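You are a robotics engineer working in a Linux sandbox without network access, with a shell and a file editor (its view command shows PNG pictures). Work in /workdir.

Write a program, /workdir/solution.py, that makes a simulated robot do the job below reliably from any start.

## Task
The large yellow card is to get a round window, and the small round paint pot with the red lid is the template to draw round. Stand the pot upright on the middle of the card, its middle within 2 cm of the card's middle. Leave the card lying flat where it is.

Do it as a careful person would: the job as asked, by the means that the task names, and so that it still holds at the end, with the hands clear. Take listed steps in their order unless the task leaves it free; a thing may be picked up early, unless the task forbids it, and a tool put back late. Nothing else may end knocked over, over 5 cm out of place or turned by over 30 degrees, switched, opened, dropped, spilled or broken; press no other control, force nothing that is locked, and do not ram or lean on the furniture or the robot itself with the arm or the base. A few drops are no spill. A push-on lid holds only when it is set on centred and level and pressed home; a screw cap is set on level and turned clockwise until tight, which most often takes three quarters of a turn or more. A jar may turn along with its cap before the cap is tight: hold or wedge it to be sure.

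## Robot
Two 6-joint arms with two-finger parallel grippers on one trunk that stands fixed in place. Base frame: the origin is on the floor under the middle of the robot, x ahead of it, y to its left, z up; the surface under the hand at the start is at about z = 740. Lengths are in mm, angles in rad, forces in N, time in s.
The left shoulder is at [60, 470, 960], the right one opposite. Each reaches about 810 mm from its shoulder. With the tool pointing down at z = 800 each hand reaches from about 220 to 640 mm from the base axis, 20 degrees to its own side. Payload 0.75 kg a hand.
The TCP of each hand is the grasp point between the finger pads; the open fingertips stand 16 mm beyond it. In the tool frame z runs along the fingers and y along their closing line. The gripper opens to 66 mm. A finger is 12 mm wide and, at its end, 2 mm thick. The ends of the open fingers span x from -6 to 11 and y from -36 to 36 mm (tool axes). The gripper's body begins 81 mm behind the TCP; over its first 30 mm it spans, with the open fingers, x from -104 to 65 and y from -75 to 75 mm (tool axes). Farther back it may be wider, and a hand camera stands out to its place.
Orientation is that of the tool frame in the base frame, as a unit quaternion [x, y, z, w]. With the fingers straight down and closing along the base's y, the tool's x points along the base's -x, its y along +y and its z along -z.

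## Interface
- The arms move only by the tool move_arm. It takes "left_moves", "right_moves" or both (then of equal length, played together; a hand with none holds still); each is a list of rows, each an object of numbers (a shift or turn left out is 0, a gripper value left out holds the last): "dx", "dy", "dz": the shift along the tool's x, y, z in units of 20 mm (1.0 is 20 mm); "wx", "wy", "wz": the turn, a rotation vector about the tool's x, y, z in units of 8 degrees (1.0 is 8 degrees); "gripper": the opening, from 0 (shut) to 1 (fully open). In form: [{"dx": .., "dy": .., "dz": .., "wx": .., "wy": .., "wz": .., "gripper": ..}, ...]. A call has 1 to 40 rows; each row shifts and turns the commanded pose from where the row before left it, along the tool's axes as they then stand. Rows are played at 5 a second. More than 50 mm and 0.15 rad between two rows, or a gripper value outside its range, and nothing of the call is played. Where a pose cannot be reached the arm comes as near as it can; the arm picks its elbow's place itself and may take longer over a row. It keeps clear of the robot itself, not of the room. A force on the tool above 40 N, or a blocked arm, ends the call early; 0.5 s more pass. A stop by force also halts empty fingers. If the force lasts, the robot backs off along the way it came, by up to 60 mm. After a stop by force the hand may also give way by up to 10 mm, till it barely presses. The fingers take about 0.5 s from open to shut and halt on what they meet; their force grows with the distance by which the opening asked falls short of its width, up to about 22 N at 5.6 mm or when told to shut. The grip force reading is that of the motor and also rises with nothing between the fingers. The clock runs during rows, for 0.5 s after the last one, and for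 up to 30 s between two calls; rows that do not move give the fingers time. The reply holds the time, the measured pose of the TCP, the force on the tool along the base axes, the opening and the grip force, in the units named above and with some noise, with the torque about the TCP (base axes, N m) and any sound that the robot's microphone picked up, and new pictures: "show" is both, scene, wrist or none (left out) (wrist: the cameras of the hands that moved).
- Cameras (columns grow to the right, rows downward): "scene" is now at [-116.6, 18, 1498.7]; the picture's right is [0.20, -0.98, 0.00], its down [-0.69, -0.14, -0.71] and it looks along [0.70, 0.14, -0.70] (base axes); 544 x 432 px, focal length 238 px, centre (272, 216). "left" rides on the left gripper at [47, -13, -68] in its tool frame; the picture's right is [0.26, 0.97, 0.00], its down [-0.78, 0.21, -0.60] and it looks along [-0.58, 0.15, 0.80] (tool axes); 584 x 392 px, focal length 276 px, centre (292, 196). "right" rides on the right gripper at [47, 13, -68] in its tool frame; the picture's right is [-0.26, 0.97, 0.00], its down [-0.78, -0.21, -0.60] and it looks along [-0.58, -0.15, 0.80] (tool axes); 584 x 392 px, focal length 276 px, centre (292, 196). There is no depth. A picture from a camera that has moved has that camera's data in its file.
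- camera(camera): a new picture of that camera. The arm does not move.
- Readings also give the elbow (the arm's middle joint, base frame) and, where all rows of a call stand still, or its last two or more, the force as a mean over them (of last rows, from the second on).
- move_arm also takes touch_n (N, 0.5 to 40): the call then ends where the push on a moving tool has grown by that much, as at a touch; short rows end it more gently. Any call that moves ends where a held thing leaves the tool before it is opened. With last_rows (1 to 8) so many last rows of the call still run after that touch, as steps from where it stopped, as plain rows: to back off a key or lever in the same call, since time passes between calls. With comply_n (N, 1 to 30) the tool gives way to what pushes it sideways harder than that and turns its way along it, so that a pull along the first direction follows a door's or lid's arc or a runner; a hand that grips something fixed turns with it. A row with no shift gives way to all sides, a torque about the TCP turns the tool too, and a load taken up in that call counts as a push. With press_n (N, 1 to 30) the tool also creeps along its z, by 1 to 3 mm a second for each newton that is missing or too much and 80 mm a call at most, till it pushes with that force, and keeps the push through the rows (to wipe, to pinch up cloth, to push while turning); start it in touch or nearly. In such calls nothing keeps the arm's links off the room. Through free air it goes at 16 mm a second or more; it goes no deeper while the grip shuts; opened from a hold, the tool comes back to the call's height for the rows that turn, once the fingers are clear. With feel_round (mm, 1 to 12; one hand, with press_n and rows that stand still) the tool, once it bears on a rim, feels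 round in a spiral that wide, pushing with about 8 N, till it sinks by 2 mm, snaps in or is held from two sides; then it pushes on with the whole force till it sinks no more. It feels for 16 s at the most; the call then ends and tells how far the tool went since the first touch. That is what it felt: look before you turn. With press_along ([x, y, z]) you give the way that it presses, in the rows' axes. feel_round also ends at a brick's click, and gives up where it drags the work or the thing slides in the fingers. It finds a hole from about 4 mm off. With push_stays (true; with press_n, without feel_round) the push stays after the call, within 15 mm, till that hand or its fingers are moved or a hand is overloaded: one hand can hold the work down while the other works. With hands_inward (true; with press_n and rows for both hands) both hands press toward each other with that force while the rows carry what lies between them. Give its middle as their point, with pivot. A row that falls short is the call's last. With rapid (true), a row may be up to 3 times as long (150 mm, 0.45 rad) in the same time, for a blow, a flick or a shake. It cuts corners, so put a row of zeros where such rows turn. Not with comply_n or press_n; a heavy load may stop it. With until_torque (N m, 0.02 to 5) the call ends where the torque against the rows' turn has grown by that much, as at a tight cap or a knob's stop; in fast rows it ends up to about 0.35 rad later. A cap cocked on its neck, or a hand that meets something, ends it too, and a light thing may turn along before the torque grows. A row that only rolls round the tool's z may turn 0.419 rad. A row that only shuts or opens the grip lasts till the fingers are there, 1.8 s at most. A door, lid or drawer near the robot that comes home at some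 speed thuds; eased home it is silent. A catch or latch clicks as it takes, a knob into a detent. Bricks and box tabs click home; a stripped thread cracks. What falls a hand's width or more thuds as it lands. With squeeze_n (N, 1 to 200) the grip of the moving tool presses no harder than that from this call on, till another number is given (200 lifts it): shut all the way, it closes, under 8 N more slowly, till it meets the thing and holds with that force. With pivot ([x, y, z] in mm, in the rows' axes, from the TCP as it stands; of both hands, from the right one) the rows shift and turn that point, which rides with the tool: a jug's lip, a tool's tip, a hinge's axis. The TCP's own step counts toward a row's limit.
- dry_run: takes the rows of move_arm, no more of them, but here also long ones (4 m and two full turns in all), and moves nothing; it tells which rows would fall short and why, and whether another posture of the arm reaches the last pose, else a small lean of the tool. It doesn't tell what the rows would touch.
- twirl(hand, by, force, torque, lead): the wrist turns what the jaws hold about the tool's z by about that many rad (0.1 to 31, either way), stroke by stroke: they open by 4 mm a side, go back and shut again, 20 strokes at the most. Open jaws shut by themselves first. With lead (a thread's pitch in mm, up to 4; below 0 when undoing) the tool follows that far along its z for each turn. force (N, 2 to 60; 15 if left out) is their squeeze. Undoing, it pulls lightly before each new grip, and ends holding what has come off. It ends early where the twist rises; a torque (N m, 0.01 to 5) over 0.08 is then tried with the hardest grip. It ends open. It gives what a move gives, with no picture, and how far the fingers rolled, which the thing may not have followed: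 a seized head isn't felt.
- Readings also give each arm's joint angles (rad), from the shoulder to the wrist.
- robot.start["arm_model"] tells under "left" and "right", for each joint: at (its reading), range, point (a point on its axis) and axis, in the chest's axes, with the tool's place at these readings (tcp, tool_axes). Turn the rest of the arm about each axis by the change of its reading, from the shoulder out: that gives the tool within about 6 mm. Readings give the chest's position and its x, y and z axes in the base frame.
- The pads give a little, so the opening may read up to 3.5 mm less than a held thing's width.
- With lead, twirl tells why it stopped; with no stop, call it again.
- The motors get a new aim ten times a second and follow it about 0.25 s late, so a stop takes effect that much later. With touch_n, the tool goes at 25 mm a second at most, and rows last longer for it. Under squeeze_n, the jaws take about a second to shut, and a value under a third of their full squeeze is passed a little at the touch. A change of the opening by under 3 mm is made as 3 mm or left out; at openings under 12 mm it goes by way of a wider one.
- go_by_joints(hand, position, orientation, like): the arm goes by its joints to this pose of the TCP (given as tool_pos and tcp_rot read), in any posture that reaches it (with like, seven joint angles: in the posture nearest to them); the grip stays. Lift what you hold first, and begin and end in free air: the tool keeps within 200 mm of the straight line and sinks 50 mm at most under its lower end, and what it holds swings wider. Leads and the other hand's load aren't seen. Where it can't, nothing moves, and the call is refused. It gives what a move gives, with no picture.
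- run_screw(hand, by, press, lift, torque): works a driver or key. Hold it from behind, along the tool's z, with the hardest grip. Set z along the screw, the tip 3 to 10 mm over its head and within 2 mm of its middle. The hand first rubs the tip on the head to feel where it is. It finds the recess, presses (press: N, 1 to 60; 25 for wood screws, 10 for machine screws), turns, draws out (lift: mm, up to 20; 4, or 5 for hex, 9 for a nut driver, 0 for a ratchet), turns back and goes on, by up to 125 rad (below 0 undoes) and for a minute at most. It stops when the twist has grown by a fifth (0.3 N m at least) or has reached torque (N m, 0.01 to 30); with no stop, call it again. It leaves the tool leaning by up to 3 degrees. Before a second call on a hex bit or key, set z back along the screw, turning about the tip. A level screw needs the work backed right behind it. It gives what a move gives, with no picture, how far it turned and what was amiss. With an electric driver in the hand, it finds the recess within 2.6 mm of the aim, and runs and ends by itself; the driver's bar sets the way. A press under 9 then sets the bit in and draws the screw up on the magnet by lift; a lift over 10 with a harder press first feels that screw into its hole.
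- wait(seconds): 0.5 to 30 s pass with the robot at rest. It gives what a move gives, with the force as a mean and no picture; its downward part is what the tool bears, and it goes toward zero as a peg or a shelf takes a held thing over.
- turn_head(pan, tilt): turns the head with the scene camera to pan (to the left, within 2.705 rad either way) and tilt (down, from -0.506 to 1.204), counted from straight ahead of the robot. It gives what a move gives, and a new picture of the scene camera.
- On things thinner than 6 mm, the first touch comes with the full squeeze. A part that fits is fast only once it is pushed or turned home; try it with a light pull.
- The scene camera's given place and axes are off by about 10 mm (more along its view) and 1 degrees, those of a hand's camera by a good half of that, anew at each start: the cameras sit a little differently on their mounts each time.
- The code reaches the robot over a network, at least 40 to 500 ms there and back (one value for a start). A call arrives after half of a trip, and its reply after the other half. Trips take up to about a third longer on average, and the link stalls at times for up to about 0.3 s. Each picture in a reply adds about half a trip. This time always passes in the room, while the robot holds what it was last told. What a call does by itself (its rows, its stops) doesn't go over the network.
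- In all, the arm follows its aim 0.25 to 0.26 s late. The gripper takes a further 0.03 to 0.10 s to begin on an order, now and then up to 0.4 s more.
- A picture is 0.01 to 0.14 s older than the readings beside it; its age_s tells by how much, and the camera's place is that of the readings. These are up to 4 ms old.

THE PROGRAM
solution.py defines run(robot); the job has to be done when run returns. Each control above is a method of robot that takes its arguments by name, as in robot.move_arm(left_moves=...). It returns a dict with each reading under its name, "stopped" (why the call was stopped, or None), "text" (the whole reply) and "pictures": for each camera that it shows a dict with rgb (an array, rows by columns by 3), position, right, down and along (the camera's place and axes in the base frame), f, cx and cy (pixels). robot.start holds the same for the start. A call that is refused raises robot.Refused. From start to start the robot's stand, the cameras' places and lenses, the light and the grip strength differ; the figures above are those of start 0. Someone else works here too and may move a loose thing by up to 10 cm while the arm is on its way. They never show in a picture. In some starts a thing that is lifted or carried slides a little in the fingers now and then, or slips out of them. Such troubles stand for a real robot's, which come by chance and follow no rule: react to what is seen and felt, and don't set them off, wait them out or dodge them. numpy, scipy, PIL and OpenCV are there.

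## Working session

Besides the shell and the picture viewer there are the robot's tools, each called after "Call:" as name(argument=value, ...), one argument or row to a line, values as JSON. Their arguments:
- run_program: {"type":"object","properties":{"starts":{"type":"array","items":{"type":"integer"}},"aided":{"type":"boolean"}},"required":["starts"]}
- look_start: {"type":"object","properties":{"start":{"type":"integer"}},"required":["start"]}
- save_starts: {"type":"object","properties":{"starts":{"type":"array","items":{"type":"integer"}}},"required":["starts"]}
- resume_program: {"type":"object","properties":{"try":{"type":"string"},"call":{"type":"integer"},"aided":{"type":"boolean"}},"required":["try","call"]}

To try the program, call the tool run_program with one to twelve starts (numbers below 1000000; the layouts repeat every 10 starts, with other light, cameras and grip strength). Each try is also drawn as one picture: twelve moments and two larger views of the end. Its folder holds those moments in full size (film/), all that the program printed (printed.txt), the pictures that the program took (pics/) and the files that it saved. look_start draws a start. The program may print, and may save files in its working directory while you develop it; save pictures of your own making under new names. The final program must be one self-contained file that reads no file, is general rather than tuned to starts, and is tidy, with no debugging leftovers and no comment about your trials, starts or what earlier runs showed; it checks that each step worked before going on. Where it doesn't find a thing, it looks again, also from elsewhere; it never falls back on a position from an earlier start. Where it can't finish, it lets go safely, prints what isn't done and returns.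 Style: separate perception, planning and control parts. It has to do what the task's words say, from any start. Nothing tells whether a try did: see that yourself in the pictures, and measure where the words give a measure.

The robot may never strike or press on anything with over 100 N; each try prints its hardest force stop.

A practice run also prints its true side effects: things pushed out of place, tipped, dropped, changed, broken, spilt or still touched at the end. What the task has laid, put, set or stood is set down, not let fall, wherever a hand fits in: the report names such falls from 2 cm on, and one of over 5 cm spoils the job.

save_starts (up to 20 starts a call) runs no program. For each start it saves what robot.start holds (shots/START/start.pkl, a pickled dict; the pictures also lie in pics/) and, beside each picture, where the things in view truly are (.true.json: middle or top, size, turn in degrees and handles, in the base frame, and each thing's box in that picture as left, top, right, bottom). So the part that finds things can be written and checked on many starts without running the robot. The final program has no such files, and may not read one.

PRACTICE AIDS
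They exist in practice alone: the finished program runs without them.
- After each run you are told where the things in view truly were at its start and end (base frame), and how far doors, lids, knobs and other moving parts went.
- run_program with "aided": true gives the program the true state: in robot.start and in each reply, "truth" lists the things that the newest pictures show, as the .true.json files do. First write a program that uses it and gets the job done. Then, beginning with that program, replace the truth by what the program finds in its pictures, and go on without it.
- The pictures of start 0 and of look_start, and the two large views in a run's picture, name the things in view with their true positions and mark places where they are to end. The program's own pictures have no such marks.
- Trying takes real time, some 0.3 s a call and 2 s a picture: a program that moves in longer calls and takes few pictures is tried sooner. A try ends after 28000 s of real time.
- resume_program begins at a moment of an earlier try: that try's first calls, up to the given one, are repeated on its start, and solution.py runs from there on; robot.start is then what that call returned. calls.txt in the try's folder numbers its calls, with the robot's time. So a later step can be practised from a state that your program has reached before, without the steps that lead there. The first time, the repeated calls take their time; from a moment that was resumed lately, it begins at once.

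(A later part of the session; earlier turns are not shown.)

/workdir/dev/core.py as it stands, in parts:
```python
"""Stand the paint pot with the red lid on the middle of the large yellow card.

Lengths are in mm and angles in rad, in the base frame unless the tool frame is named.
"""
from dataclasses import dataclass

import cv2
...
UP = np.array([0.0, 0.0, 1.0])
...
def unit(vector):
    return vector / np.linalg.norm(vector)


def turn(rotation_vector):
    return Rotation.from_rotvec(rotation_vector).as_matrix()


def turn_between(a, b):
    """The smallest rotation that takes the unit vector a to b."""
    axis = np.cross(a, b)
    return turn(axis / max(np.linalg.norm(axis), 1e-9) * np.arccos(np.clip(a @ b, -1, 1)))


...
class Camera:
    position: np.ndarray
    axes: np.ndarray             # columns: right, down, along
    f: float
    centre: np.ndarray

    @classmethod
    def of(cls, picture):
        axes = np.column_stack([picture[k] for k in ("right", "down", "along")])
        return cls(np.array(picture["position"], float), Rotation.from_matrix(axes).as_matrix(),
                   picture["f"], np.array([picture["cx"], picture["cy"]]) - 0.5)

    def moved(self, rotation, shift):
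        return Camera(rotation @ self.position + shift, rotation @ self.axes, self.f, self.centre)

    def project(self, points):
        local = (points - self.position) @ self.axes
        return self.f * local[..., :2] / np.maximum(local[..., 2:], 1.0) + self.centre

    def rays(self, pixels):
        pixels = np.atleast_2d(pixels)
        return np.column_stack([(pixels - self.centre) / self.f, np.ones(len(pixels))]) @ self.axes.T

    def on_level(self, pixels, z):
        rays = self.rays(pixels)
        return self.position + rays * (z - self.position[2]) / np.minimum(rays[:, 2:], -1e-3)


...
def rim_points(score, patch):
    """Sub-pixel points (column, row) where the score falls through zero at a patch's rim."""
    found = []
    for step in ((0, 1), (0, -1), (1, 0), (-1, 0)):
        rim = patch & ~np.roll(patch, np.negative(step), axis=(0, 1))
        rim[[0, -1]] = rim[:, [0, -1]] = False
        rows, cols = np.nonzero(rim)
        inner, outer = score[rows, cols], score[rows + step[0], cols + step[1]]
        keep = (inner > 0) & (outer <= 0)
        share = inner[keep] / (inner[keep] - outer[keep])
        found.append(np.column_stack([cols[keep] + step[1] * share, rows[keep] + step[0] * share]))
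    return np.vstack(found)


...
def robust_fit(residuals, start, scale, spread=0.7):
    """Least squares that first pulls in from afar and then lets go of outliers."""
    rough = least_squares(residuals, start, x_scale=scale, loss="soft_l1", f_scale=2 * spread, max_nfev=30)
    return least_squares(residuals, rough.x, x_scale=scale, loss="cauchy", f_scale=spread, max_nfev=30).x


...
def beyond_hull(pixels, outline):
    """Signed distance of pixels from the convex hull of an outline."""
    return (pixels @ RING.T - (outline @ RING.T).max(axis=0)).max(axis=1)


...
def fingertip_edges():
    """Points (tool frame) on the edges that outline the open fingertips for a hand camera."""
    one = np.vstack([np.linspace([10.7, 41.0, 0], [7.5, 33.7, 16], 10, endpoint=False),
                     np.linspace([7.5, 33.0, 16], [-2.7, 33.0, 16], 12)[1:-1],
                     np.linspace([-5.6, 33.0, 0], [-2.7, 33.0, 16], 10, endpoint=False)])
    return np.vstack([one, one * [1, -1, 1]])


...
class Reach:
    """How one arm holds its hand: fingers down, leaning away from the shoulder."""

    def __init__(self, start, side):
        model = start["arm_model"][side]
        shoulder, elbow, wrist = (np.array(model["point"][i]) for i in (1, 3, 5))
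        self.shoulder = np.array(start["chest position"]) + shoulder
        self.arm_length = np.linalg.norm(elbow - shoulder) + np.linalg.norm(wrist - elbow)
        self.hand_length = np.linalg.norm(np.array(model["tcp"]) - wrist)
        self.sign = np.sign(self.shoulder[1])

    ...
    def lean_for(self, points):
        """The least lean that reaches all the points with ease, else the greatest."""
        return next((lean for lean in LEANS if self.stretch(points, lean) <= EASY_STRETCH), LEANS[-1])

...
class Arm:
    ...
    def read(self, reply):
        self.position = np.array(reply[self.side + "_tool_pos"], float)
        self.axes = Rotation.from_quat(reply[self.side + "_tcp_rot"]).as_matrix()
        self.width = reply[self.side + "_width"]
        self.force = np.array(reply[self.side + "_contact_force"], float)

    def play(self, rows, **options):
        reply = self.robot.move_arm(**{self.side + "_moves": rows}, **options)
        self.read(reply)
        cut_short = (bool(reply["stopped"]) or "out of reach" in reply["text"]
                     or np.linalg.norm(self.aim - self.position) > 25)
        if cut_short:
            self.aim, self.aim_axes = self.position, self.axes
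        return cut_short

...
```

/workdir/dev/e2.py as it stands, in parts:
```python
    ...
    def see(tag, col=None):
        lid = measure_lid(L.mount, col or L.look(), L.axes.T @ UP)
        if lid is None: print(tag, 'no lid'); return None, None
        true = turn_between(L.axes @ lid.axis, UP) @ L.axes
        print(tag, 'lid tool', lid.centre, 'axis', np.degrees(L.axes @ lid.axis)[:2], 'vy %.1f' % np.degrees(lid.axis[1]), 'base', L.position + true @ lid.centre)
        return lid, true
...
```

View /workdir/dev/z.png

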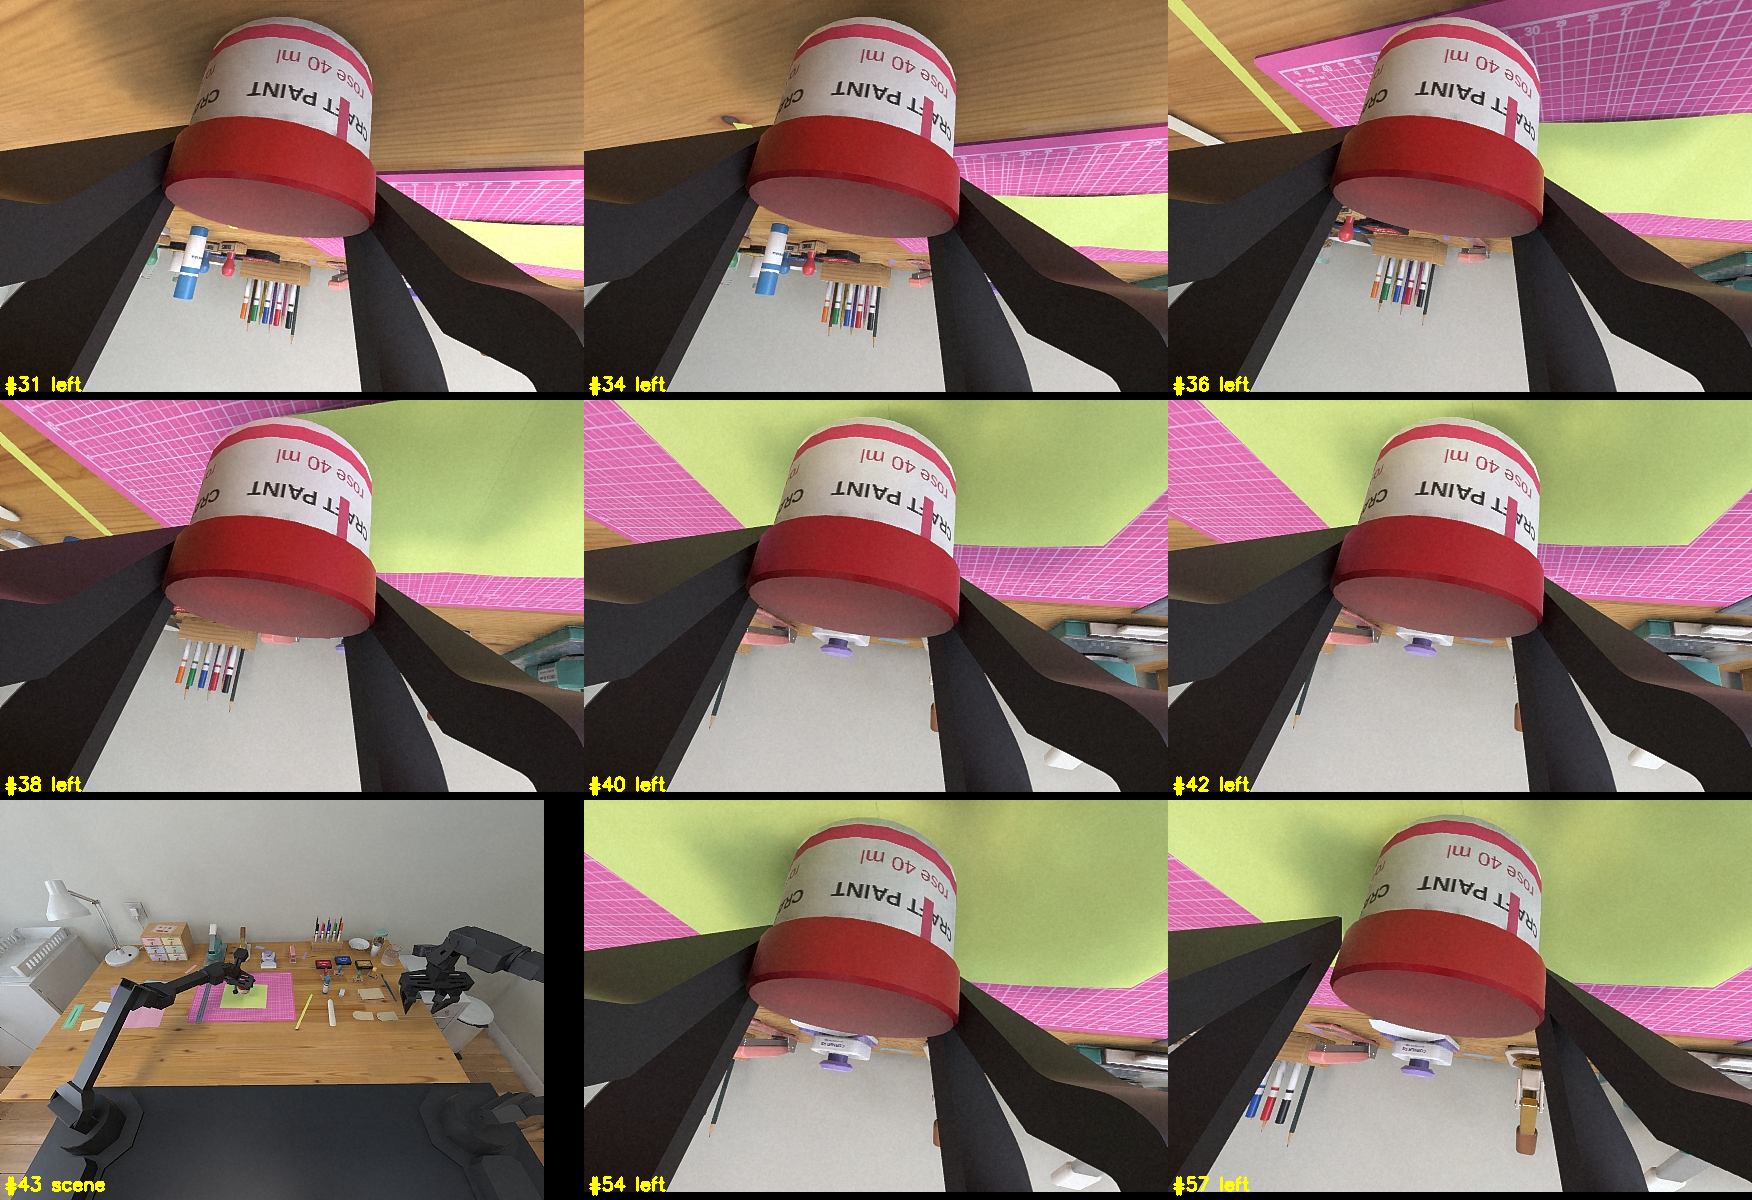

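```bash
cd /workdir; cat > dev/trk.py <<'E'
import sys,pickle
sys.path.insert(0,'dev')
from core import *
np.set_printoptions(precision=1,suppress=True,linewidth=200,sign=' ')
def ik(p,R):
    w=p-200*R[:,2]-[60,470,960];d=np.linalg.norm(w);a,b=305.9,300.
    el=np.pi-np.arccos((a*a+b*b-d*d)/(2*a*b));sh=np.pi/2-np.arctan2(w[2],np.hypot(*w[:2]))-np.arccos((a*a+d*d-b*b)/(2*a*d))
    return np.degrees([-np.arctan2(w[1],w[0]),sh,el])
log=pickle.load(open(f'runs/{sys.argv[1]}/log.pkl','rb'))
r=log[0][2];p=np.array(r['left_tool_pos']);R=Rotation.from_quat(r['left_tcp_rot']).as_matrix();q0=ik(p,R)
for i,(n,kw,r) in enumerate(log):
    if 'left_moves' in kw:
        p0=p
        for row in kw['left_moves']:
            p=p+R@np.array([row.get(k,0) for k in('dx','dy','dz')])*20;R=R@turn(np.radians(8)*np.array([row.get(k,0) for k in('wx','wy','wz')]))
        m=np.array(r['left_tool_pos']);Rm=Rotation.from_quat(r['left_tcp_rot']).as_matrix()
        u=unit((p-[60,470,0])*[1,1,0]);B=np.array([u,np.cross(UP,u),UP]);q=ik(p,R)
        print('%2d n%2d'%(i,len(kw['left_moves'])),'d',B@(p-p0),'err',B@(m-p),'dq',q-q0,'qerr',ik(m,Rm)-q,'pitch %.1f'%np.degrees(B[1]@Rotation.from_matrix(Rm@R.T).as_rotvec()),'F',B@r['left_contact_force'],r['stopped'] or '')
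        q0=q
E
python3 dev/trk.py 006_start0 | sed -n '3,58p' | tr -s ' '
```

```text
 5 n14 d [ 311.5 -123.8 -114.3] err [-3.8 3.5 1.1] dq [ 28.4 44.1 -30.7] qerr [-0.2 -0.6 0.7] pitch 0.3 F [-18.2 0.3 -0.6] 
 6 n 1 d [ 0. 0. 0.] err [-2.9 3.5 1.9] dq [ 0. 0. 0.] qerr [-0.2 -0.6 0.5] pitch 0.2 F [-18.4 0.2 -1.1] 
 8 n 8 d [ 30.7 -7.3 -89.4] err [ 2.1 4.2 7.8] dq [ 4.5 10. 6.6] qerr [-0.3 -0.7 -0.2] pitch -0.5 F [ 2.8 -0.3 5.8] 
 9 n 1 d [-2. -4.2 -7.8] err [ 2.3 4. 8.1] dq [ 0.5 0.7 0.6] qerr [-0.2 -0.7 -0.2] pitch -0.6 F [ 5.2 0.3 6.3] 
10 n 1 d [ 0. 0. 0.] err [ 2. 3.9 7.6] dq [ 0. 0. 0.] qerr [-0.2 -0.7 -0.1] pitch -0.6 F [ 3.8 -0.4 5.3] 
11 n 1 d [-3.2 11.2 6.2] err [ 1. 0.2 -3.4] dq [-1.4 -1.3 1.1] qerr [ 0.2 0.7 -0.6] pitch 0.4 F [11.5 -2.2 -0.5] 
12 n 1 d [-1. -0.2 3.4] err [ 1.1 -0.1 -7.4] dq [ 0. -0.5 0.2] qerr [ 0.1 1.2 -0.6] pitch 0.5 F [12.1 -1.2 -5.5] 
13 n 1 d [-0.1 0.3 4.1] err [ -1.8 -0.1 -13.8] dq [-0. -0.5 -0. ] qerr [ 0.1 1.6 -0.4] pitch 1.3 F [16.6 -3.2 -9.6] 
14 n 1 d [ 3. -0. 4.6] err [ -7.3 0.6 -19.2] dq [-0. -0.1 -0.9] qerr [ 0.1 1.7 0.5] pitch 2.2 F [-3.6 0.7 -8.3] 
15 n 1 d [ 0. 0. 0.] err [ -6.9 0.7 -18.7] dq [ 0. 0. 0.] qerr [ 0.1 1.6 0.5] pitch 2.1 F [-1.7 0.6 -8.4] 
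16 n 1 d [ -0.7 0.4 -11.4] err [-2.8 0.4 -5. ] dq [-0. 1.2 0.4] qerr [ 0.2 0.4 0. ] pitch 1.0 F [-1.9 -0.6 0.7] 
17 n 1 d [ 2.8 -0.4 5. ] err [-4.3 0.6 -8.8] dq [ 0. -0.2 -0.9] qerr [ 0.1 0.6 0.5] pitch 1.0 F [-11.5 2.2 -2.7] 
18 n 1 d [ 1.5 -0.2 3.8] err [ -5.8 0.9 -11.4] dq [ 0. -0.2 -0.5] qerr [ 0.1 0.8 0.6] pitch 1.5 F [-9.3 0.3 -4.7] 
19 n 1 d [ 1.5 -0.3 2.6] err [ -4.8 1. -11. ] dq [ 0. -0.1 -0.5] qerr [ 0.1 0.9 0.4] pitch 1.3 F [-9.3 0.4 -4.2] 
20 n 1 d [ 0. 0. 0.] err [ -4.1 1. -10.2] dq [ 0. 0. 0.] qerr [ 0.1 0.9 0.3] pitch 1.2 F [-9.1 1.7 -3.9] 
21 n 3 d [ 9.2 5.8 -34.6] err [-3.3 1.7 3. ] dq [-0.8 5.4 -2.3] qerr [-0. -0.8 0.7] pitch 0.4 F [-16.5 0.5 5.6] 
22 n 1 d [ 3.3 -1.7 -3. ] err [-2. 3.3 2.7] dq [ 0.2 0.9 -1. ] qerr [-0.2 -0.6 0.6] pitch 0.1 F [-17.4 1.4 5. ] 
23 n 1 d [-1.3 -1.6 0.3] err [-0.2 4.5 2.7] dq [ 0.2 -0.2 0.4] qerr [-0.3 -0.4 0.1] pitch 0.0 F [-14.6 1.8 4. ] 
24 n 1 d [-1.8 -1.2 -0. ] err [ 2.2 3.5 2.8] dq [ 0.2 -0.3 0.5] qerr [-0.2 -0. -0.6] pitch -0.1 F [ 3.7 1.5 2.3] 
25 n 1 d [ 0. 0. 0.] err [ 2.1 3.5 2.6] dq [ 0. 0. 0.] qerr [-0.3 -0. -0.5] pitch -0.1 F [ 3.5 0.9 1.8] 
26 n 2 d [ 12.1 8.6 -14.5] err [-3. 2.9 2.7] dq [-1.1 3.5 -3.7] qerr [-0.1 -0.7 0.7] pitch 0.3 F [-16.8 0.2 6.5] 
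27 n 1 d [ 3. -2.9 -2.7] err [-1.8 5.4 2.3] dq [ 0.3 0.8 -1. ] qerr [-0.5 -0.5 0.6] pitch 0.1 F [-17.8 2.5 6. ] 
28 n 1 d [-1.2 -2.6 0.4] err [-0.1 5.1 2.4] dq [ 0.3 -0.2 0.3] qerr [-0.4 -0.3 0.1] pitch 0.0 F [-15.4 2.9 4.9] 
29 n 1 d [ 0. 0. 0.] err [-0. 5. 2.5] dq [ 0. 0. 0.] qerr [-0.4 -0.3 0.1] pitch 0.0 F [-15. 1.3 5.8] 
30 n 2 d [ 0. 0. 0.] err [ 0.3 4.8 2.6] dq [ 0. 0. 0.] qerr [-0.4 -0.3 0.1] pitch -0.1 F [-9.5 1.2 2.5] 
31 n 1 d [ 0. 0. 0.] err [ 0.1 4.7 2.8] dq [ 0. 0. 0.] qerr [-0.4 -0.3 0.1] pitch -0.1 F [-8.9 1.1 3.9] 
32 n 5 d [ 0.2 4.7 32.8] err [ -5.3 0.1 -19.2] dq [-0.6 -4. 0.2] qerr [ 0.1 1.8 0.2] pitch 1.6 F [ 19.9 -1.7 -11.2] 
33 n 2 d [ 5.3 -0.1 12. ] err [-10.7 1.6 -25.1] dq [-0. -0.5 -1.8] qerr [ 0.1 1.8 1.2] pitch 2.5 F [ -3. 0.1 -10.4] 
34 n 1 d [ 0. 0. 0.] err [-10.3 1.3 -24.5] dq [ 0. 0. 0.] qerr [ 0.1 1.8 1. ] pitch 2.6 F [ -0.9 0.3 -10.1] 
35 n 6 d [ 20.9 73.6 4. ] err [ -6.3 -1. -10.4] dq [-8.5 1.3 -2.3] qerr [ 0.3 0.6 0.5] pitch 1.8 F [-11.5 -0.6 -1.4] 
36 n 1 d [ 0. 0. 0.] err [-5.7 -0.6 -9.7] dq [ 0. 0. 0.] qerr [ 0.2 0.5 0.4] pitch 1.6 F [-10. 0.2 -1.9] 
37 n 5 d [ 23. 59.7 2.8] err [-0.8 -0.8 1.3] dq [-6.8 3.1 -6.7] qerr [ 0.1 -0.2 -0. ] pitch 0.3 F [-22.2 -0.6 3.2] 
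38 n 1 d [ 0. 0. 0.] err [-0.4 -0.5 1.4] dq [ 0. 0. 0.] qerr [ 0.1 -0.2 -0.1] pitch 0.2 F [-17.3 -0.2 2.2] 
39 n 9 d [ 49.8 105.3 -20.6] err [-2. -1.7 0.5] dq [-10. 11.6 -19.7] qerr [ 0.2 -0.4 0.6] pitch 0.3 F [-29.3 -1. 3.1] 
40 n 1 d [ 0. 0. 0.] err [-1.7 -1.6 0.6] dq [ 0. 0. 0.] qerr [ 0.1 -0.4 0.5] pitch 0.3 F [-29. -2.2 2.6] 
41 n 1 d [ 0. 0. 0.] err [-1.5 -1.5 0.7] dq [ 0. 0. 0.] qerr [ 0.1 -0.3 0.4] pitch 0.3 F [-26. -1.3 2.3] 
42 n 1 d [ 0. 0. 0.] err [-1.3 -1.5 0.6] dq [ 0. 0. 0.] qerr [ 0.1 -0.3 0.4] pitch 0.2 F [-24.3 -1.1 3.2] 
44 n 3 d [ 0.1 -0.1 -15. ] err [-2.5 -1.3 -0.9] dq [ 0. 1.5 -0. ] qerr [ 0.1 -0.1 0.1] pitch 0.8 F [-27.7 0.1 5. ] 
45 n 1 d [ 0. -0. -3.] err [-1.5 -1.2 2.2] dq [ 0. 0.3 -0. ] qerr [ 0.1 -0.4 0.2] pitch 0.4 F [-16. -1. 4.2] 
46 n 1 d [ 0. -0. -3.] err [-1.9 -1. 0.2] dq [ 0. 0.3 -0. ] qerr [ 0.1 -0.2 0.2] pitch 0.5 F [-18.2 -0.3 4.4] 
47 n 1 d [ 0. -0. -3.] err [-1.2 -1.1 0.3] dq [ 0. 0.3 -0. ] qerr [ 0.1 -0. -0.3] pitch 0.6 F [-28.6 -0.4 4.6] 
48 n 1 d [ 0. -0. -3.] err [-1.1 -1. 1.6] dq [ 0. 0.3 -0.1] qerr [ 0.1 -0.2 -0.2] pitch 0.5 F [-21.9 0.3 5.5] 
49 n 1 d [ 0. -0. -3.] err [-0.3 -1.2 4.5] dq [ 0. 0.3 -0.1] qerr [ 0.1 -0.4 -0.2] pitch 0.3 F [-25.5 0.6 7.1] 
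50 n 1 d [ 0. -0. -3.] err [ 1.1 -0.7 7.2] dq [ 0. 0.3 -0.1] qerr [ 0.1 -0.6 -0.3] pitch -0.1 F [-25.9 0.9 9.3] 
51 n 1 d [ 0. -0. -3.] err [ 2.2 -0.9 10.2] dq [ 0. 0.3 -0.1] qerr [ 0.1 -0.7 -0.5] pitch -0.3 F [-25.2 -0.4 9.6] 
52 n 1 d [ 0. -0. -3.] err [ 3.3 -0.8 13.3] dq [ 0. 0.3 -0.1] qerr [ 0.1 -1. -0.5] pitch -0.7 F [-20.5 -0.7 11. ] 
53 n 1 d [ 0. -0. -3.] err [ 4.7 -0.8 16.3] dq [ 0. 0.4 -0.1] qerr [ 0.1 -1.3 -0.3] pitch -1.2 F [-0.2 -0.5 10.6] 
54 n 1 d [ 0. 0. 0.] err [ 5. -0.8 16.2] dq [ 0. 0. 0.] qerr [ 0.1 -1.2 -0.4] pitch -1.2 F [-0.6 -0.3 10.7] 
55 n 1 d [ 5.5 -0.2 16.4] err [ 0.1 -0.5 0.4] dq [ 0. -0.4 -2.5] qerr [ 0.1 0.1 -0.4] pitch 0.2 F [-31. -0.3 4.2] 
56 n 2 d [ 0. 0. 0.] err [ 0.3 -0.8 0.4] dq [ 0. 0. 0.] qerr [ 0. 0.3 -0.8] pitch 0.4 F [-10.3 -0.5 3.8] 
57 n 1 d [ 0. 0. 0.] err [ 0.4 -0.8 0.4] dq [ 0. 0. 0.] qerr [ 0. 0.3 -0.8] pitch 0.4 F [-10.1 0.4 3.1] 
58 n 6 d [-34.6 0.2 49. ] err [ -3.2 -0.7 -22.2] dq [ -0. -13. 15.8] qerr [ 0. 2.4 -0.8] pitch 2.0 F [28.2 -0.8 -7.1] 
59 n 1 d [ 0. 0. 0.] err [ -3.6 -0.7 -22. ] dq [ 0. 0. 0.] qerr [ 0. 2.2 -0.6] pitch 2.0 F [27.3 0.5 -7.6] 
60 n 4 d [-72.1 -3.3 59.3] err [ -1. -0.2 -16.9] dq [ 0.4 -18.6 22.1] qerr [-0. 1.9 -0.4] pitch 1.7 F [21.7 1.3 -3.8] 
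61 n 1 d [ 0. 0. 0.] err [ -1.4 -0.3 -16.9] dq [ 0. 0. 0.] qerr [-0. 1.8 -0.3] pitch 1.7 F [19.9 -0.1 -4.9] 
62 n13 d [-314.8 59.7 130.3] err [ 3.1 -1.6 -2.7] dq [ -6.2 -47.5 28. ] qerr [ 0.3 0.6 -0. ] pitch -0.1 F [13.7 -1.8 1.9] 
```

```bash
cd /workdir; cat > dev/main.py <<'E'
"""Stand the paint pot with the red lid on the middle of the large yellow card.

The head camera finds both things and judges the result. The hand's own camera guides the
grasp and the placing, since the arm's readings are off by more than the jaws have to spare.
Lengths are in mm and angles in rad, in the base frame unless the tool frame is named.
"""
from dataclasses import dataclass, replace

import cv2
import numpy as np
from scipy import ndimage
from scipy.optimize import least_squares
from scipy.spatial.transform import Rotation

UP = np.array([0.0, 0.0, 1.0])
LEVEL = np.array([1.0, 1.0, 0.0])
TABLE_Z = 740.0
LID_RADIUS = 26.5
LID_HEIGHT = 12.0
LID_ABOVE_FOOT = 36.0


def norm(vector):
    return float(np.linalg.norm(vector))


def unit(vector):
    return vector / max(norm(vector), 1e-9)


def angle_between(a, b):
    return float(np.arccos(np.clip(a @ b, -1, 1)))


def turn(rotation_vector):
    return Rotation.from_rotvec(rotation_vector).as_matrix()


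def turn_between(a, b):
    """The smallest rotation that takes the unit vector a to b."""
    return turn(unit(np.cross(a, b)) * angle_between(a, b))


@dataclass
class Pose:
    position: np.ndarray
    axes: np.ndarray

    def shifted(self, shift):
        return Pose(self.position + shift, self.axes)

    def skewed(self, skew):
        return Pose(self.position, self.axes @ skew)

    def point(self, local):
        return self.position + self.axes @ local

    def inverse(self):
        return Pose(-self.axes.T @ self.position, self.axes.T)


# ------------------------------------------------------------------------------ perception

RING = np.array([[np.cos(a), np.sin(a)] for a in np.linspace(0, 2 * np.pi, 120, endpoint=False)])


@dataclass
class Camera:
    position: np.ndarray
    axes: np.ndarray  # columns: right, down, along
    f: float
    centre: np.ndarray

    @classmethod
    def of(cls, picture):
        axes = np.column_stack([picture[name] for name in ("right", "down", "along")])
        return cls(np.array(picture["position"], float), Rotation.from_matrix(axes).as_matrix(),
                   picture["f"], np.array([picture["cx"], picture["cy"]]) - 0.5)

    def carried_by(self, pose):
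        return replace(self, position=pose.point(self.position), axes=pose.axes @ self.axes)

    def project(self, points):
        local = (points - self.position) @ self.axes
        return self.f * local[..., :2] / np.maximum(local[..., 2:], 1.0) + self.centre

    def rays(self, pixels):
        pixels = np.atleast_2d(pixels)
        return np.column_stack([(pixels - self.centre) / self.f, np.ones(len(pixels))]) @ self.axes.T

    def on_level(self, pixels, z):
        rays = self.rays(pixels)
        return self.position + rays * (z - self.position[2]) / np.minimum(rays[:, 2:], -0.02)


class Colours:
    """Scores for each pixel of a picture, above zero where it has the colour, and its dark parts."""

    def __init__(self, rgb):
        image = cv2.GaussianBlur(np.asarray(rgb, np.float32), (0, 0), 0.6)
        r, g, b = np.moveaxis(image, 2, 0)
        value = image.max(axis=2)
        chroma = r - np.minimum(g, b)
        red_hue = np.minimum(0.24 * chroma - (g - b), 0.27 * chroma + (g - b))
        self.red = r - np.maximum(g, b) - 0.45 * (r + 15)
        self.glossy_red = np.maximum(self.red, np.minimum(red_hue, 0.5 * (chroma - 0.22 * r - 14)))
        self.yellow = np.minimum(g / (r + 5) - 0.87, (g - b) / (g + 20) - 0.17)
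        self.dark = (value < 0.55 * np.percentile(value, 80)) & (self.red < 0)


@dataclass
class HandView:
    """A hand camera's picture with the tool's pose as it was read."""
    colours: Colours
    pose: Pose


@dataclass
class Lid:
    centre: np.ndarray
    axis: np.ndarray

    def outline(self, camera, radius=LID_RADIUS, below=LID_HEIGHT / 2):
        """Its two rims in a picture; their convex hull is its silhouette."""
        rims = np.vstack([np.column_stack([radius * RING, np.full(len(RING), z)])
                          for z in (-below, LID_HEIGHT / 2)])
        return camera.project(self.centre + rims @ turn_between(UP, self.axis).T)


@dataclass
class Card:
    centre: np.ndarray
    yaw: float
    size: np.ndarray

    def beyond_sides(self, points):
        """Signed distance of each point from each of the four sides."""
        local = ((points - self.centre) @ turn(self.yaw * UP))[:, :2]
        return np.hstack([local - self.size / 2, -local - self.size / 2])


@dataclass
class Sighting:
    """The standing pot as a hand camera sees it."""
    centre: np.ndarray  # of the lid, in terms of the arm's readings
    in_tool: np.ndarray
    skew: np.ndarray  # from the tool's axes as read to its true ones


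def grow(mask, pixels):
    return ndimage.binary_dilation(mask, iterations=pixels)


def mask_at(mask, pixels):
    return mask[np.rint(pixels[:, 1]).astype(int), np.rint(pixels[:, 0]).astype(int)]


def thinned(points, count):
    return points[::len(points) // count + 1]


def patches(mask, least_area):
    """The largest connected patches of a mask, with their holes filled."""
    _, labels, stats, _ = cv2.connectedComponentsWithStats(mask.astype(np.uint8), connectivity=4)
    areas = stats[1:, cv2.CC_STAT_AREA]
    return [ndimage.binary_fill_holes(labels == i + 1) for i in np.argsort(-areas)[:12] if areas[i] >= least_area]


def rim_points(score, patch):
    """Sub-pixel points (column, row) where the score falls through zero at a patch's rim."""
    found = []
    for step in ((0, 1), (0, -1), (1, 0), (-1, 0)):
        rim = patch & ~np.roll(patch, np.negative(step), axis=(0, 1))
        rim[[0, -1]] = rim[:, [0, -1]] = False
        rows, cols = np.nonzero(rim)
        inner, outer = score[rows, cols], score[rows + step[0], cols + step[1]]
        keep = (inner > 0) & (outer <= 0)
        share = inner[keep] / (inner[keep] - outer[keep])
        found.append(np.column_stack([cols[keep] + step[1] * share, rows[keep] + step[0] * share]))
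    return np.vstack(found)


def beyond_hull(pixels, outline):
    """Signed distance of pixels from the convex hull of an outline."""
    return (pixels @ RING.T - (outline @ RING.T).max(axis=0)).max(axis=1)


def robust_fit(misses, start, scale, spread, prior=0.0):
    """Least squares that first pulls in from afar and then lets go of outliers.

    With a prior, each unknown is also drawn to its start, by that weight per unit of its scale.
    """
    def residuals(x, width):
        miss = misses(x)
        return np.append(np.sign(miss) * np.sqrt(np.log1p((miss / width) ** 2)) * width / spread,
                         prior * (x - start) / scale)

    x = start = np.array(start, float)
    for width in (12 * spread, 3 * spread, spread):
        x = least_squares(residuals, x, x_scale=scale, args=(width,), max_nfev=25).x
    return x


def on_work_area(point):
    return 150 < point[0] < 950 and abs(point[1]) < 750


def find_pot(camera, colours):
    """From afar: the middle of a round red lid of the right size over the table, or None."""
    level = TABLE_Z + LID_ABOVE_FOOT
    best, least_misfit = None, 1.0
    for patch in patches(colours.red > 0, 20):
        rim = thinned(rim_points(colours.red, patch), 150)
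        guess = camera.on_level(np.argwhere(patch).mean(axis=0)[::-1], level)[0]
        if len(rim) < 12 or not on_work_area(guess):
            continue
        pixel_size = norm(guess - camera.position) / camera.f

        def misses(x):
            return pixel_size * beyond_hull(rim, Lid(np.append(x[:2], level), UP).outline(camera, x[2]))

        x = robust_fit(misses, [*guess[:2], LID_RADIUS], 1.0, 2.5)
        misfit = max(abs(x[2] / LID_RADIUS - 1) / 0.25, np.mean(np.abs(misses(x))) / 2.0)
        if misfit < least_misfit:
            best, least_misfit = np.append(x[:2], level), misfit
    return best


def find_card(camera, colours):
    """From afar: the largest yellow rectangle on the table that shows all its sides, or None."""
    hidden = grow(colours.dark | (colours.red > 0), 2)
    for patch in patches((colours.yellow > 0) & ~colours.dark, 200):
        rim = rim_points(colours.yellow, patch)
        rim = camera.on_level(rim[~mask_at(hidden, rim)], TABLE_Z)
        if len(rim) < 40:
            continue
        centre, size, degrees = cv2.minAreaRect(rim[:, :2].astype(np.float32))
        if not on_work_area(centre) or min(size) < 100 or max(size) > 400:
            continue

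        def card_of(x):
            return Card(np.append(x[:2], TABLE_Z), x[2], x[3:])

        card = card_of(robust_fit(lambda x: card_of(x).beyond_sides(rim).max(axis=1),
                                  [*centre, np.radians(degrees), *size], [1, 1, 0.01, 1, 1], 3.0))
        on_side = np.abs(card.beyond_sides(rim)) < 7
        if on_side.any(axis=1).mean() > 0.75 and on_side.mean(axis=0).min() > 0.06:
            return card
    return None


def fingertip_edges():
    """Points (tool frame) on the edges that outline the open fingertips for a hand camera."""
    one = np.vstack([np.linspace([10.7, 41.0, 0], [7.5, 33.7, 16], 10, endpoint=False),
                     np.linspace([7.5, 33.0, 16], [-2.7, 33.0, 16], 12)[1:-1],
                     np.linspace([-5.6, 33.0, 0], [-2.7, 33.0, 16], 10, endpoint=False)])
    return np.vstack([one, one * [1, -1, 1]])


def calibrate_mount(camera, images):
    """A hand camera (tool frame) shifted to where it sees the open fingertips as its pictures do.

    Only the fingers stay dark in all the pictures. Gives None if they aren't made out.
    """
    dark = Colours(np.max(images, axis=0)).dark
    distance = ndimage.distance_transform_edt(~dark) - ndimage.distance_transform_edt(dark)
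    distance = ndimage.gaussian_filter(distance - 0.5 * np.sign(distance), 0.8)
    edges = fingertip_edges()

    def misses(shift):
        pixels = camera.project(edges - shift)
        return ndimage.map_coordinates(distance, [pixels[..., 1], pixels[..., 0]], order=1, mode="nearest")

    shifts = np.stack(np.meshgrid(*[np.arange(-22.0, 23.0, 2.0)] * 3), axis=-1).reshape(-1, 1, 3)
    rough = shifts[np.minimum(np.abs(misses(shifts)), 8).mean(axis=1).argmin(), 0]
    shift = robust_fit(misses, rough, 1.0, 0.7)
    return replace(camera, position=camera.position + shift) if np.median(np.abs(misses(shift))) < 1.5 else None


def measure_lids(mount, view):
    """From close by: the pose (tool frame) of each red patch that has the lid's silhouette."""
    red = view.colours.glossy_red
    up = view.pose.axes.T @ UP
    near_finger = grow(view.colours.dark, 3)

    def lid_of(x):
        return Lid(x[:3], turn(x[3:]) @ up)

    for patch in patches(ndimage.binary_opening(red > 0, iterations=3), 900)[:3]:
        rim = thinned(rim_points(red, patch | grow(patch, 2) & (red > 0)), 200)
        if len(rim) < 80:
            continue
        maybe_hidden = mask_at(near_finger, rim)
        middle, radius = cv2.minEnclosingCircle(rim.astype(np.float32))
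        guess = mount.position + mount.rays(middle)[0] * LID_RADIUS * mount.f / radius

        def misses(x):
            beyond = beyond_hull(rim, lid_of(x).outline(mount))
            return np.where(beyond > 0, beyond, np.where(maybe_hidden, 0, -2 * np.tanh(-beyond / 2)))

        lid = lid_of(robust_fit(misses, [*guess, 0, 0, 0], np.array([200, 200, 200, 0.1, 0.1, 0.1]), 0.7, 1.0))
        outline = lid.outline(mount)
        beyond = beyond_hull(rim, outline)
        around = rim[np.abs(beyond) < 2] - outline.mean(axis=0)
        sectors, _ = np.histogram(np.arctan2(around[:, 1], around[:, 0]), 16, (-np.pi, np.pi))
        if np.mean(sectors > 1) > 0.55 and np.mean(beyond > 3) < 0.2:
            yield lid


def sight_pot(mount, view):
    """The pot standing upright on the table before a hand, or None. Its axis shows the tool's true tilt."""
    axes = view.pose.axes
    for lid in measure_lids(mount, view):
        skew = turn_between(lid.axis, axes.T @ UP)
        centre = view.pose.skewed(skew).point(lid.centre)
        if angle_between(axes @ lid.axis, UP) < 0.25 and abs(centre[2] - TABLE_Z - LID_ABOVE_FOOT) < 28:
            return Sighting(centre, lid.centre, skew)
    return None


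def sight_held_lid(mount, view):
    """The lid between the fingers (tool frame), or None."""
    return next((lid for lid in measure_lids(mount, view) if norm(lid.centre) < 30), None)


def card_rim_past_pot(mount, view, lid):
    """Pixels on the card's rim in a hand's view, where neither fingers nor the held pot hide it."""
    colours = view.colours
    hidden = colours.dark.astype(np.uint8)
    cv2.fillConvexPoly(hidden, cv2.convexHull(lid.outline(mount, below=LID_ABOVE_FOOT).astype(np.int32)), 1)
    broad = ndimage.binary_opening((colours.yellow > 0) & (hidden == 0), iterations=8)
    rim = rim_points(colours.yellow, ndimage.binary_fill_holes(grow(broad, 5) & (colours.yellow > 0)))
    rim = rim[~mask_at(grow(hidden, 6), rim)]
    return thinned(rim[mount.carried_by(view.pose).rays(rim)[:, 2] < -0.2], 80)


def measure_card(mount, views, lid, guess, skew):
    """Fit the card and the tool's skew to a hand's views; gives (card, skew), or None if they don't agree."""
    rims = [card_rim_past_pot(mount, view, lid) for view in views]
    if len(rims[-1]) < 25:
        return None

    def unpack(x):
        return (Card(guess.centre + x[:3], guess.yaw + x[3], guess.size + x[4:6]),
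                turn(views[-1].pose.axes.T @ x[6:]) @ skew)

    def distances(x):
        card, tool_skew = unpack(x)
        cameras = [mount.carried_by(view.pose.skewed(tool_skew)) for view in views]
        return card.beyond_sides(np.vstack([c.on_level(rim, card.centre[2]) for c, rim in zip(cameras, rims)]))

    doubt = np.array([40, 40, 4, 0.025, 5, 5, 0.025, 0.025, 0.07])
    x = robust_fit(lambda x: distances(x).max(axis=1), np.zeros(9), doubt, 2.5, prior=3.0)
    on_side = np.abs(distances(x)) < 5
    seen = on_side.sum(axis=0) >= 5
    plausible = np.all(np.abs(x) < 3.5 * doubt) and on_side.any(axis=1).mean() > 0.75
    return unpack(x) if plausible and seen[::2].any() and seen[1::2].any() else None


# -------------------------------------------------------------------------------- planning

LID_IN_GRIP = np.array([1.5, 0.0, -4.0])  # tool frame
LID_WHEN_LOOKING = np.array([-25.0, 0.0, 150.0])  # tool frame
LOOKING_LEAN = np.radians(22)
LEANS = np.radians(np.arange(25, 47))
EASY_STRETCH = 0.925  # share of the arm's length; beyond it friction comes to read as a collision
FULL_STRETCH = 0.975
EASY_BEND = 0.45
MOST_SWING = 0.6
CARRY_HEIGHT = 28.0


@dataclass
class Stage:
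    """A stop on the way in to the pot; the last three are in tool axes."""
    standoff: float
    slack: tuple  # errors in the readings that are left alone
    aligned: tuple  # errors seen that allow the next step
    safe: tuple  # errors seen that can be put right from here


APPROACH = (Stage(65, (12, 1.5, 12), (20, 4.0, 20), (35, 30, 35)),
            Stage(42, (8, 1.2, 8), (12, 2.5, 12), (20, 12, 20)),
            Stage(20, (6, 1.2, 6), (9, 3.0, 10), (14, 7, 16)),
            Stage(0, (2.5, 1.5, 2.5), (4.5, 4.0, 6), (10, 7, 14)))


class Reach:
    """How one arm holds its hand: fingers down, leaning away from the shoulder."""

    def __init__(self, start, side):
        model = start["arm_model"][side]
        shoulder, elbow, wrist = (np.array(model["point"][i]) for i in (1, 3, 5))
        self.shoulder = np.array(start["chest position"]) + shoulder
        self.arm_length = norm(elbow - shoulder) + norm(wrist - elbow)
        self.hand_length = norm(np.array(model["tcp"]) - wrist)
        self.mirror = np.array([1.0, np.sign(self.shoulder[1]), 1.0])

    def outward(self, point):
        return unit((point - self.shoulder) * LEVEL)

    def sideways(self, point):
        return np.cross(UP, self.outward(point))

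    def _wrist(self, point, lean):
        return point - self.hand_length * (np.sin(lean) * self.outward(point) - np.cos(lean) * UP)

    def _arm_pitches(self, wrist):
        """How far the upper arm and the forearm point above the level."""
        offset = wrist - self.shoulder
        middle = np.arctan2(offset[2], norm(offset[:2]))
        fold = np.arccos(min(norm(offset) / self.arm_length, 1.0))
        return middle + fold, middle - fold

    def shoulder_pitch(self, pose):
        return self._arm_pitches(pose.point(-self.hand_length * UP))[0]

    def stretch(self, points, lean):
        return max(norm(self._wrist(point, lean) - self.shoulder) for point in points) / self.arm_length

    def lean_for(self, points, least=0.0):
        """The least lean that reaches all the points with ease, else the greatest."""
        return next((lean for lean in LEANS if lean >= least and self.stretch(points, lean) <= EASY_STRETCH),
                    LEANS[-1])

    def within_reach(self, point, lean):
        """The point, drawn toward the shoulder as far as need be."""
        excess = max(self.stretch([point], lean) - FULL_STRETCH, 0.0)
        return point - excess * self.arm_length * self.outward(point)

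    def hand_axes(self, point, lean, roll=0.0):
        """Tool axes at a point, swung aside where the wrist would otherwise be straight and lock."""
        wrist_bend = np.pi / 2 - lean + self._arm_pitches(self._wrist(point, lean))[1]
        swing = self.mirror[1] * MOST_SWING * np.clip(1 - wrist_bend / EASY_BEND, 0, 1)
        heading = turn(swing * UP) @ self.outward(point)
        z = np.sin(lean) * heading - np.cos(lean) * UP
        y = np.cross(UP, heading)
        return np.column_stack([np.cross(y, z), y, z]) @ turn(roll * UP)

    def levelling_roll(self, point, lean, skew):
        """The roll about the fingers that brings the jaws' true closing line level."""
        axes, closing = self.hand_axes(point, lean), skew[:, 1]
        up = axes.T @ UP
        return float(np.clip(np.arcsin(np.clip(-(up @ closing) / np.sin(lean), -1, 1)), -0.3, 0.3))

    def looking_pose(self, lid_centre):
        axes = self.hand_axes(lid_centre + 100 * UP, LOOKING_LEAN)
        return Pose(self.within_reach(lid_centre - axes @ LID_WHEN_LOOKING, LOOKING_LEAN), axes)

    def raised(self, pose, angle):
        """The pose with the whole arm turned upward about the shoulder."""
        rotation = turn(-angle * self.sideways(pose.position))
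        return Pose(self.shoulder + rotation @ (pose.position - self.shoulder), rotation @ pose.axes)

    def path(self, start, goal, step):
        """Poses from start to goal that ease in and out, on an arc round the shoulder."""
        def cylindrical(point):
            x, y, z = point - self.shoulder
            return np.array([np.hypot(x, y), np.arctan2(y, x), z])

        first, last = cylindrical(start.position), cylindrical(goal.position)
        rotation = Rotation.from_matrix(start.axes.T @ goal.axes).as_rotvec()
        length = norm((last - first) * [1, max(first[0], last[0]), 1])
        count = int(np.clip(np.ceil(1.5 * max(length / step, norm(rotation) / 0.13)), 1, 36))
        poses = []
        for time in np.arange(1, count + 1) / count:
            share = time ** 2 * (3 - 2 * time)
            radius, azimuth, z = first + share * (last - first)
            poses.append(Pose(self.shoulder + [radius * np.cos(azimuth), radius * np.sin(azimuth), z],
                              start.axes @ turn(share * rotation)))
        return poses


def rows_through(poses):
    """The rows of move_arm that lead from the first pose through the others."""
    rows = []
    for before, after in zip(poses, poses[1:]):
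        shift = before.axes.T @ (after.position - before.position) / 20
        twist = Rotation.from_matrix(before.axes.T @ after.axes).as_rotvec(degrees=True) / 8
        rows.append(dict(zip(("dx", "dy", "dz", "wx", "wy", "wz"), map(float, [*shift, *twist]))))
    return rows


# --------------------------------------------------------------------------------- control

class Setback(Exception):
    """A step didn't work out."""


class Arm:
    """One soft arm: the pose that it was told (aim), the pose that it reads, and its camera."""

    def __init__(self, robot, side):
        self.robot, self.side = robot, side
        self.reach = Reach(robot.start, side)
        self._read(robot.start)
        self.aim = self.pose
        self.droop = 0.03  # how far the shoulder hangs back while it lifts; learnt on the way
        picture = robot.start["pictures"][side]
        self.given_mount = Camera.of(picture).carried_by(self.pose.inverse())
        self.open_images = [picture["rgb"]]
        self.mount = None

    def _read(self, reply):
        self.pose = Pose(np.array(reply[self.side + "_tool_pos"], float),
                         Rotation.from_quat(reply[self.side + "_tcp_rot"]).as_matrix())
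        self.width = reply[self.side + "_width"]

    def _play(self, rows, **options):
        reply = self.robot.move_arm(**{self.side + "_moves": rows}, **options)
        self._read(reply)
        self.cut_short = reply["stopped"] or ("out of reach" if "out of reach" in reply["text"] else None)
        if self.cut_short:
            self.aim = self.pose
        return reply

    def _follow(self, waypoints, step):
        poses = [self.aim]
        for waypoint, pace in zip(waypoints, [40] * (len(waypoints) - 1) + [step]):
            poses += self.reach.path(poses[-1], waypoint, pace)
        self.aim = poses[-1]
        self._play(rows_through(poses))
        if self.cut_short:
            raise Setback(f"the {self.side} arm's move was cut short ({self.cut_short})")

    def go(self, goal, step=40):
        """Move to a pose, making up for the friction that holds the joints back."""
        reach = self.reach
        lifts = reach.shoulder_pitch(goal) > reach.shoulder_pitch(self.pose) + 0.005
        lead = np.clip((self.aim.position - self.pose.position) @ reach.sideways(self.pose.position), -5, 5)
        self._follow([reach.raised(pose.shifted(lead * reach.sideways(pose.position)), self.droop * lifts)
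                      for pose in (self.pose, goal)], step)
        if lifts:
            self.droop = np.clip(reach.shoulder_pitch(self.aim) - reach.shoulder_pitch(self.pose), 0.01, 0.07)

    def nudge(self, shift):
        self._follow([self.aim.shifted(shift)], 20)

    def trim(self, position, slack, axes=np.eye(3)):
        """Nudge the aim till the reading is within the slack of the position along each of the axes."""
        for _ in range(4):
            miss = axes.T @ (position - self.pose.position)
            miss[np.abs(miss) < slack] = 0
            if not miss.any() or norm(self.aim.position + axes @ miss - self.pose.position) > 50:
                return
            self.nudge(axes @ miss)

    def rise(self, height, step=15):
        goal = self.pose.shifted(height * UP)
        self.go(goal, step)
        if self.pose.position[2] < goal.position[2] - 6:
            self.trim(goal.position, (np.inf, np.inf, 6))

    def touch_down(self, expected_z):
        """Sink in small steps till the hand stops following, then take the push off."""
        heights = [self.pose.position[2]]
        while self.aim.position[2] > expected_z - 35:
            self.nudge(-3.5 * UP)
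            heights.append(self.pose.position[2])
            pushing = heights[-1] - self.aim.position[2] > 4
            if len(heights) > 2 and pushing and heights[-3] - heights[-1] < 1.8:
                self._follow([self.pose], 20)
                return True
        return False

    def grip(self, opening):
        self._play([{"gripper": opening}] * 2)

    def holds_pot(self):
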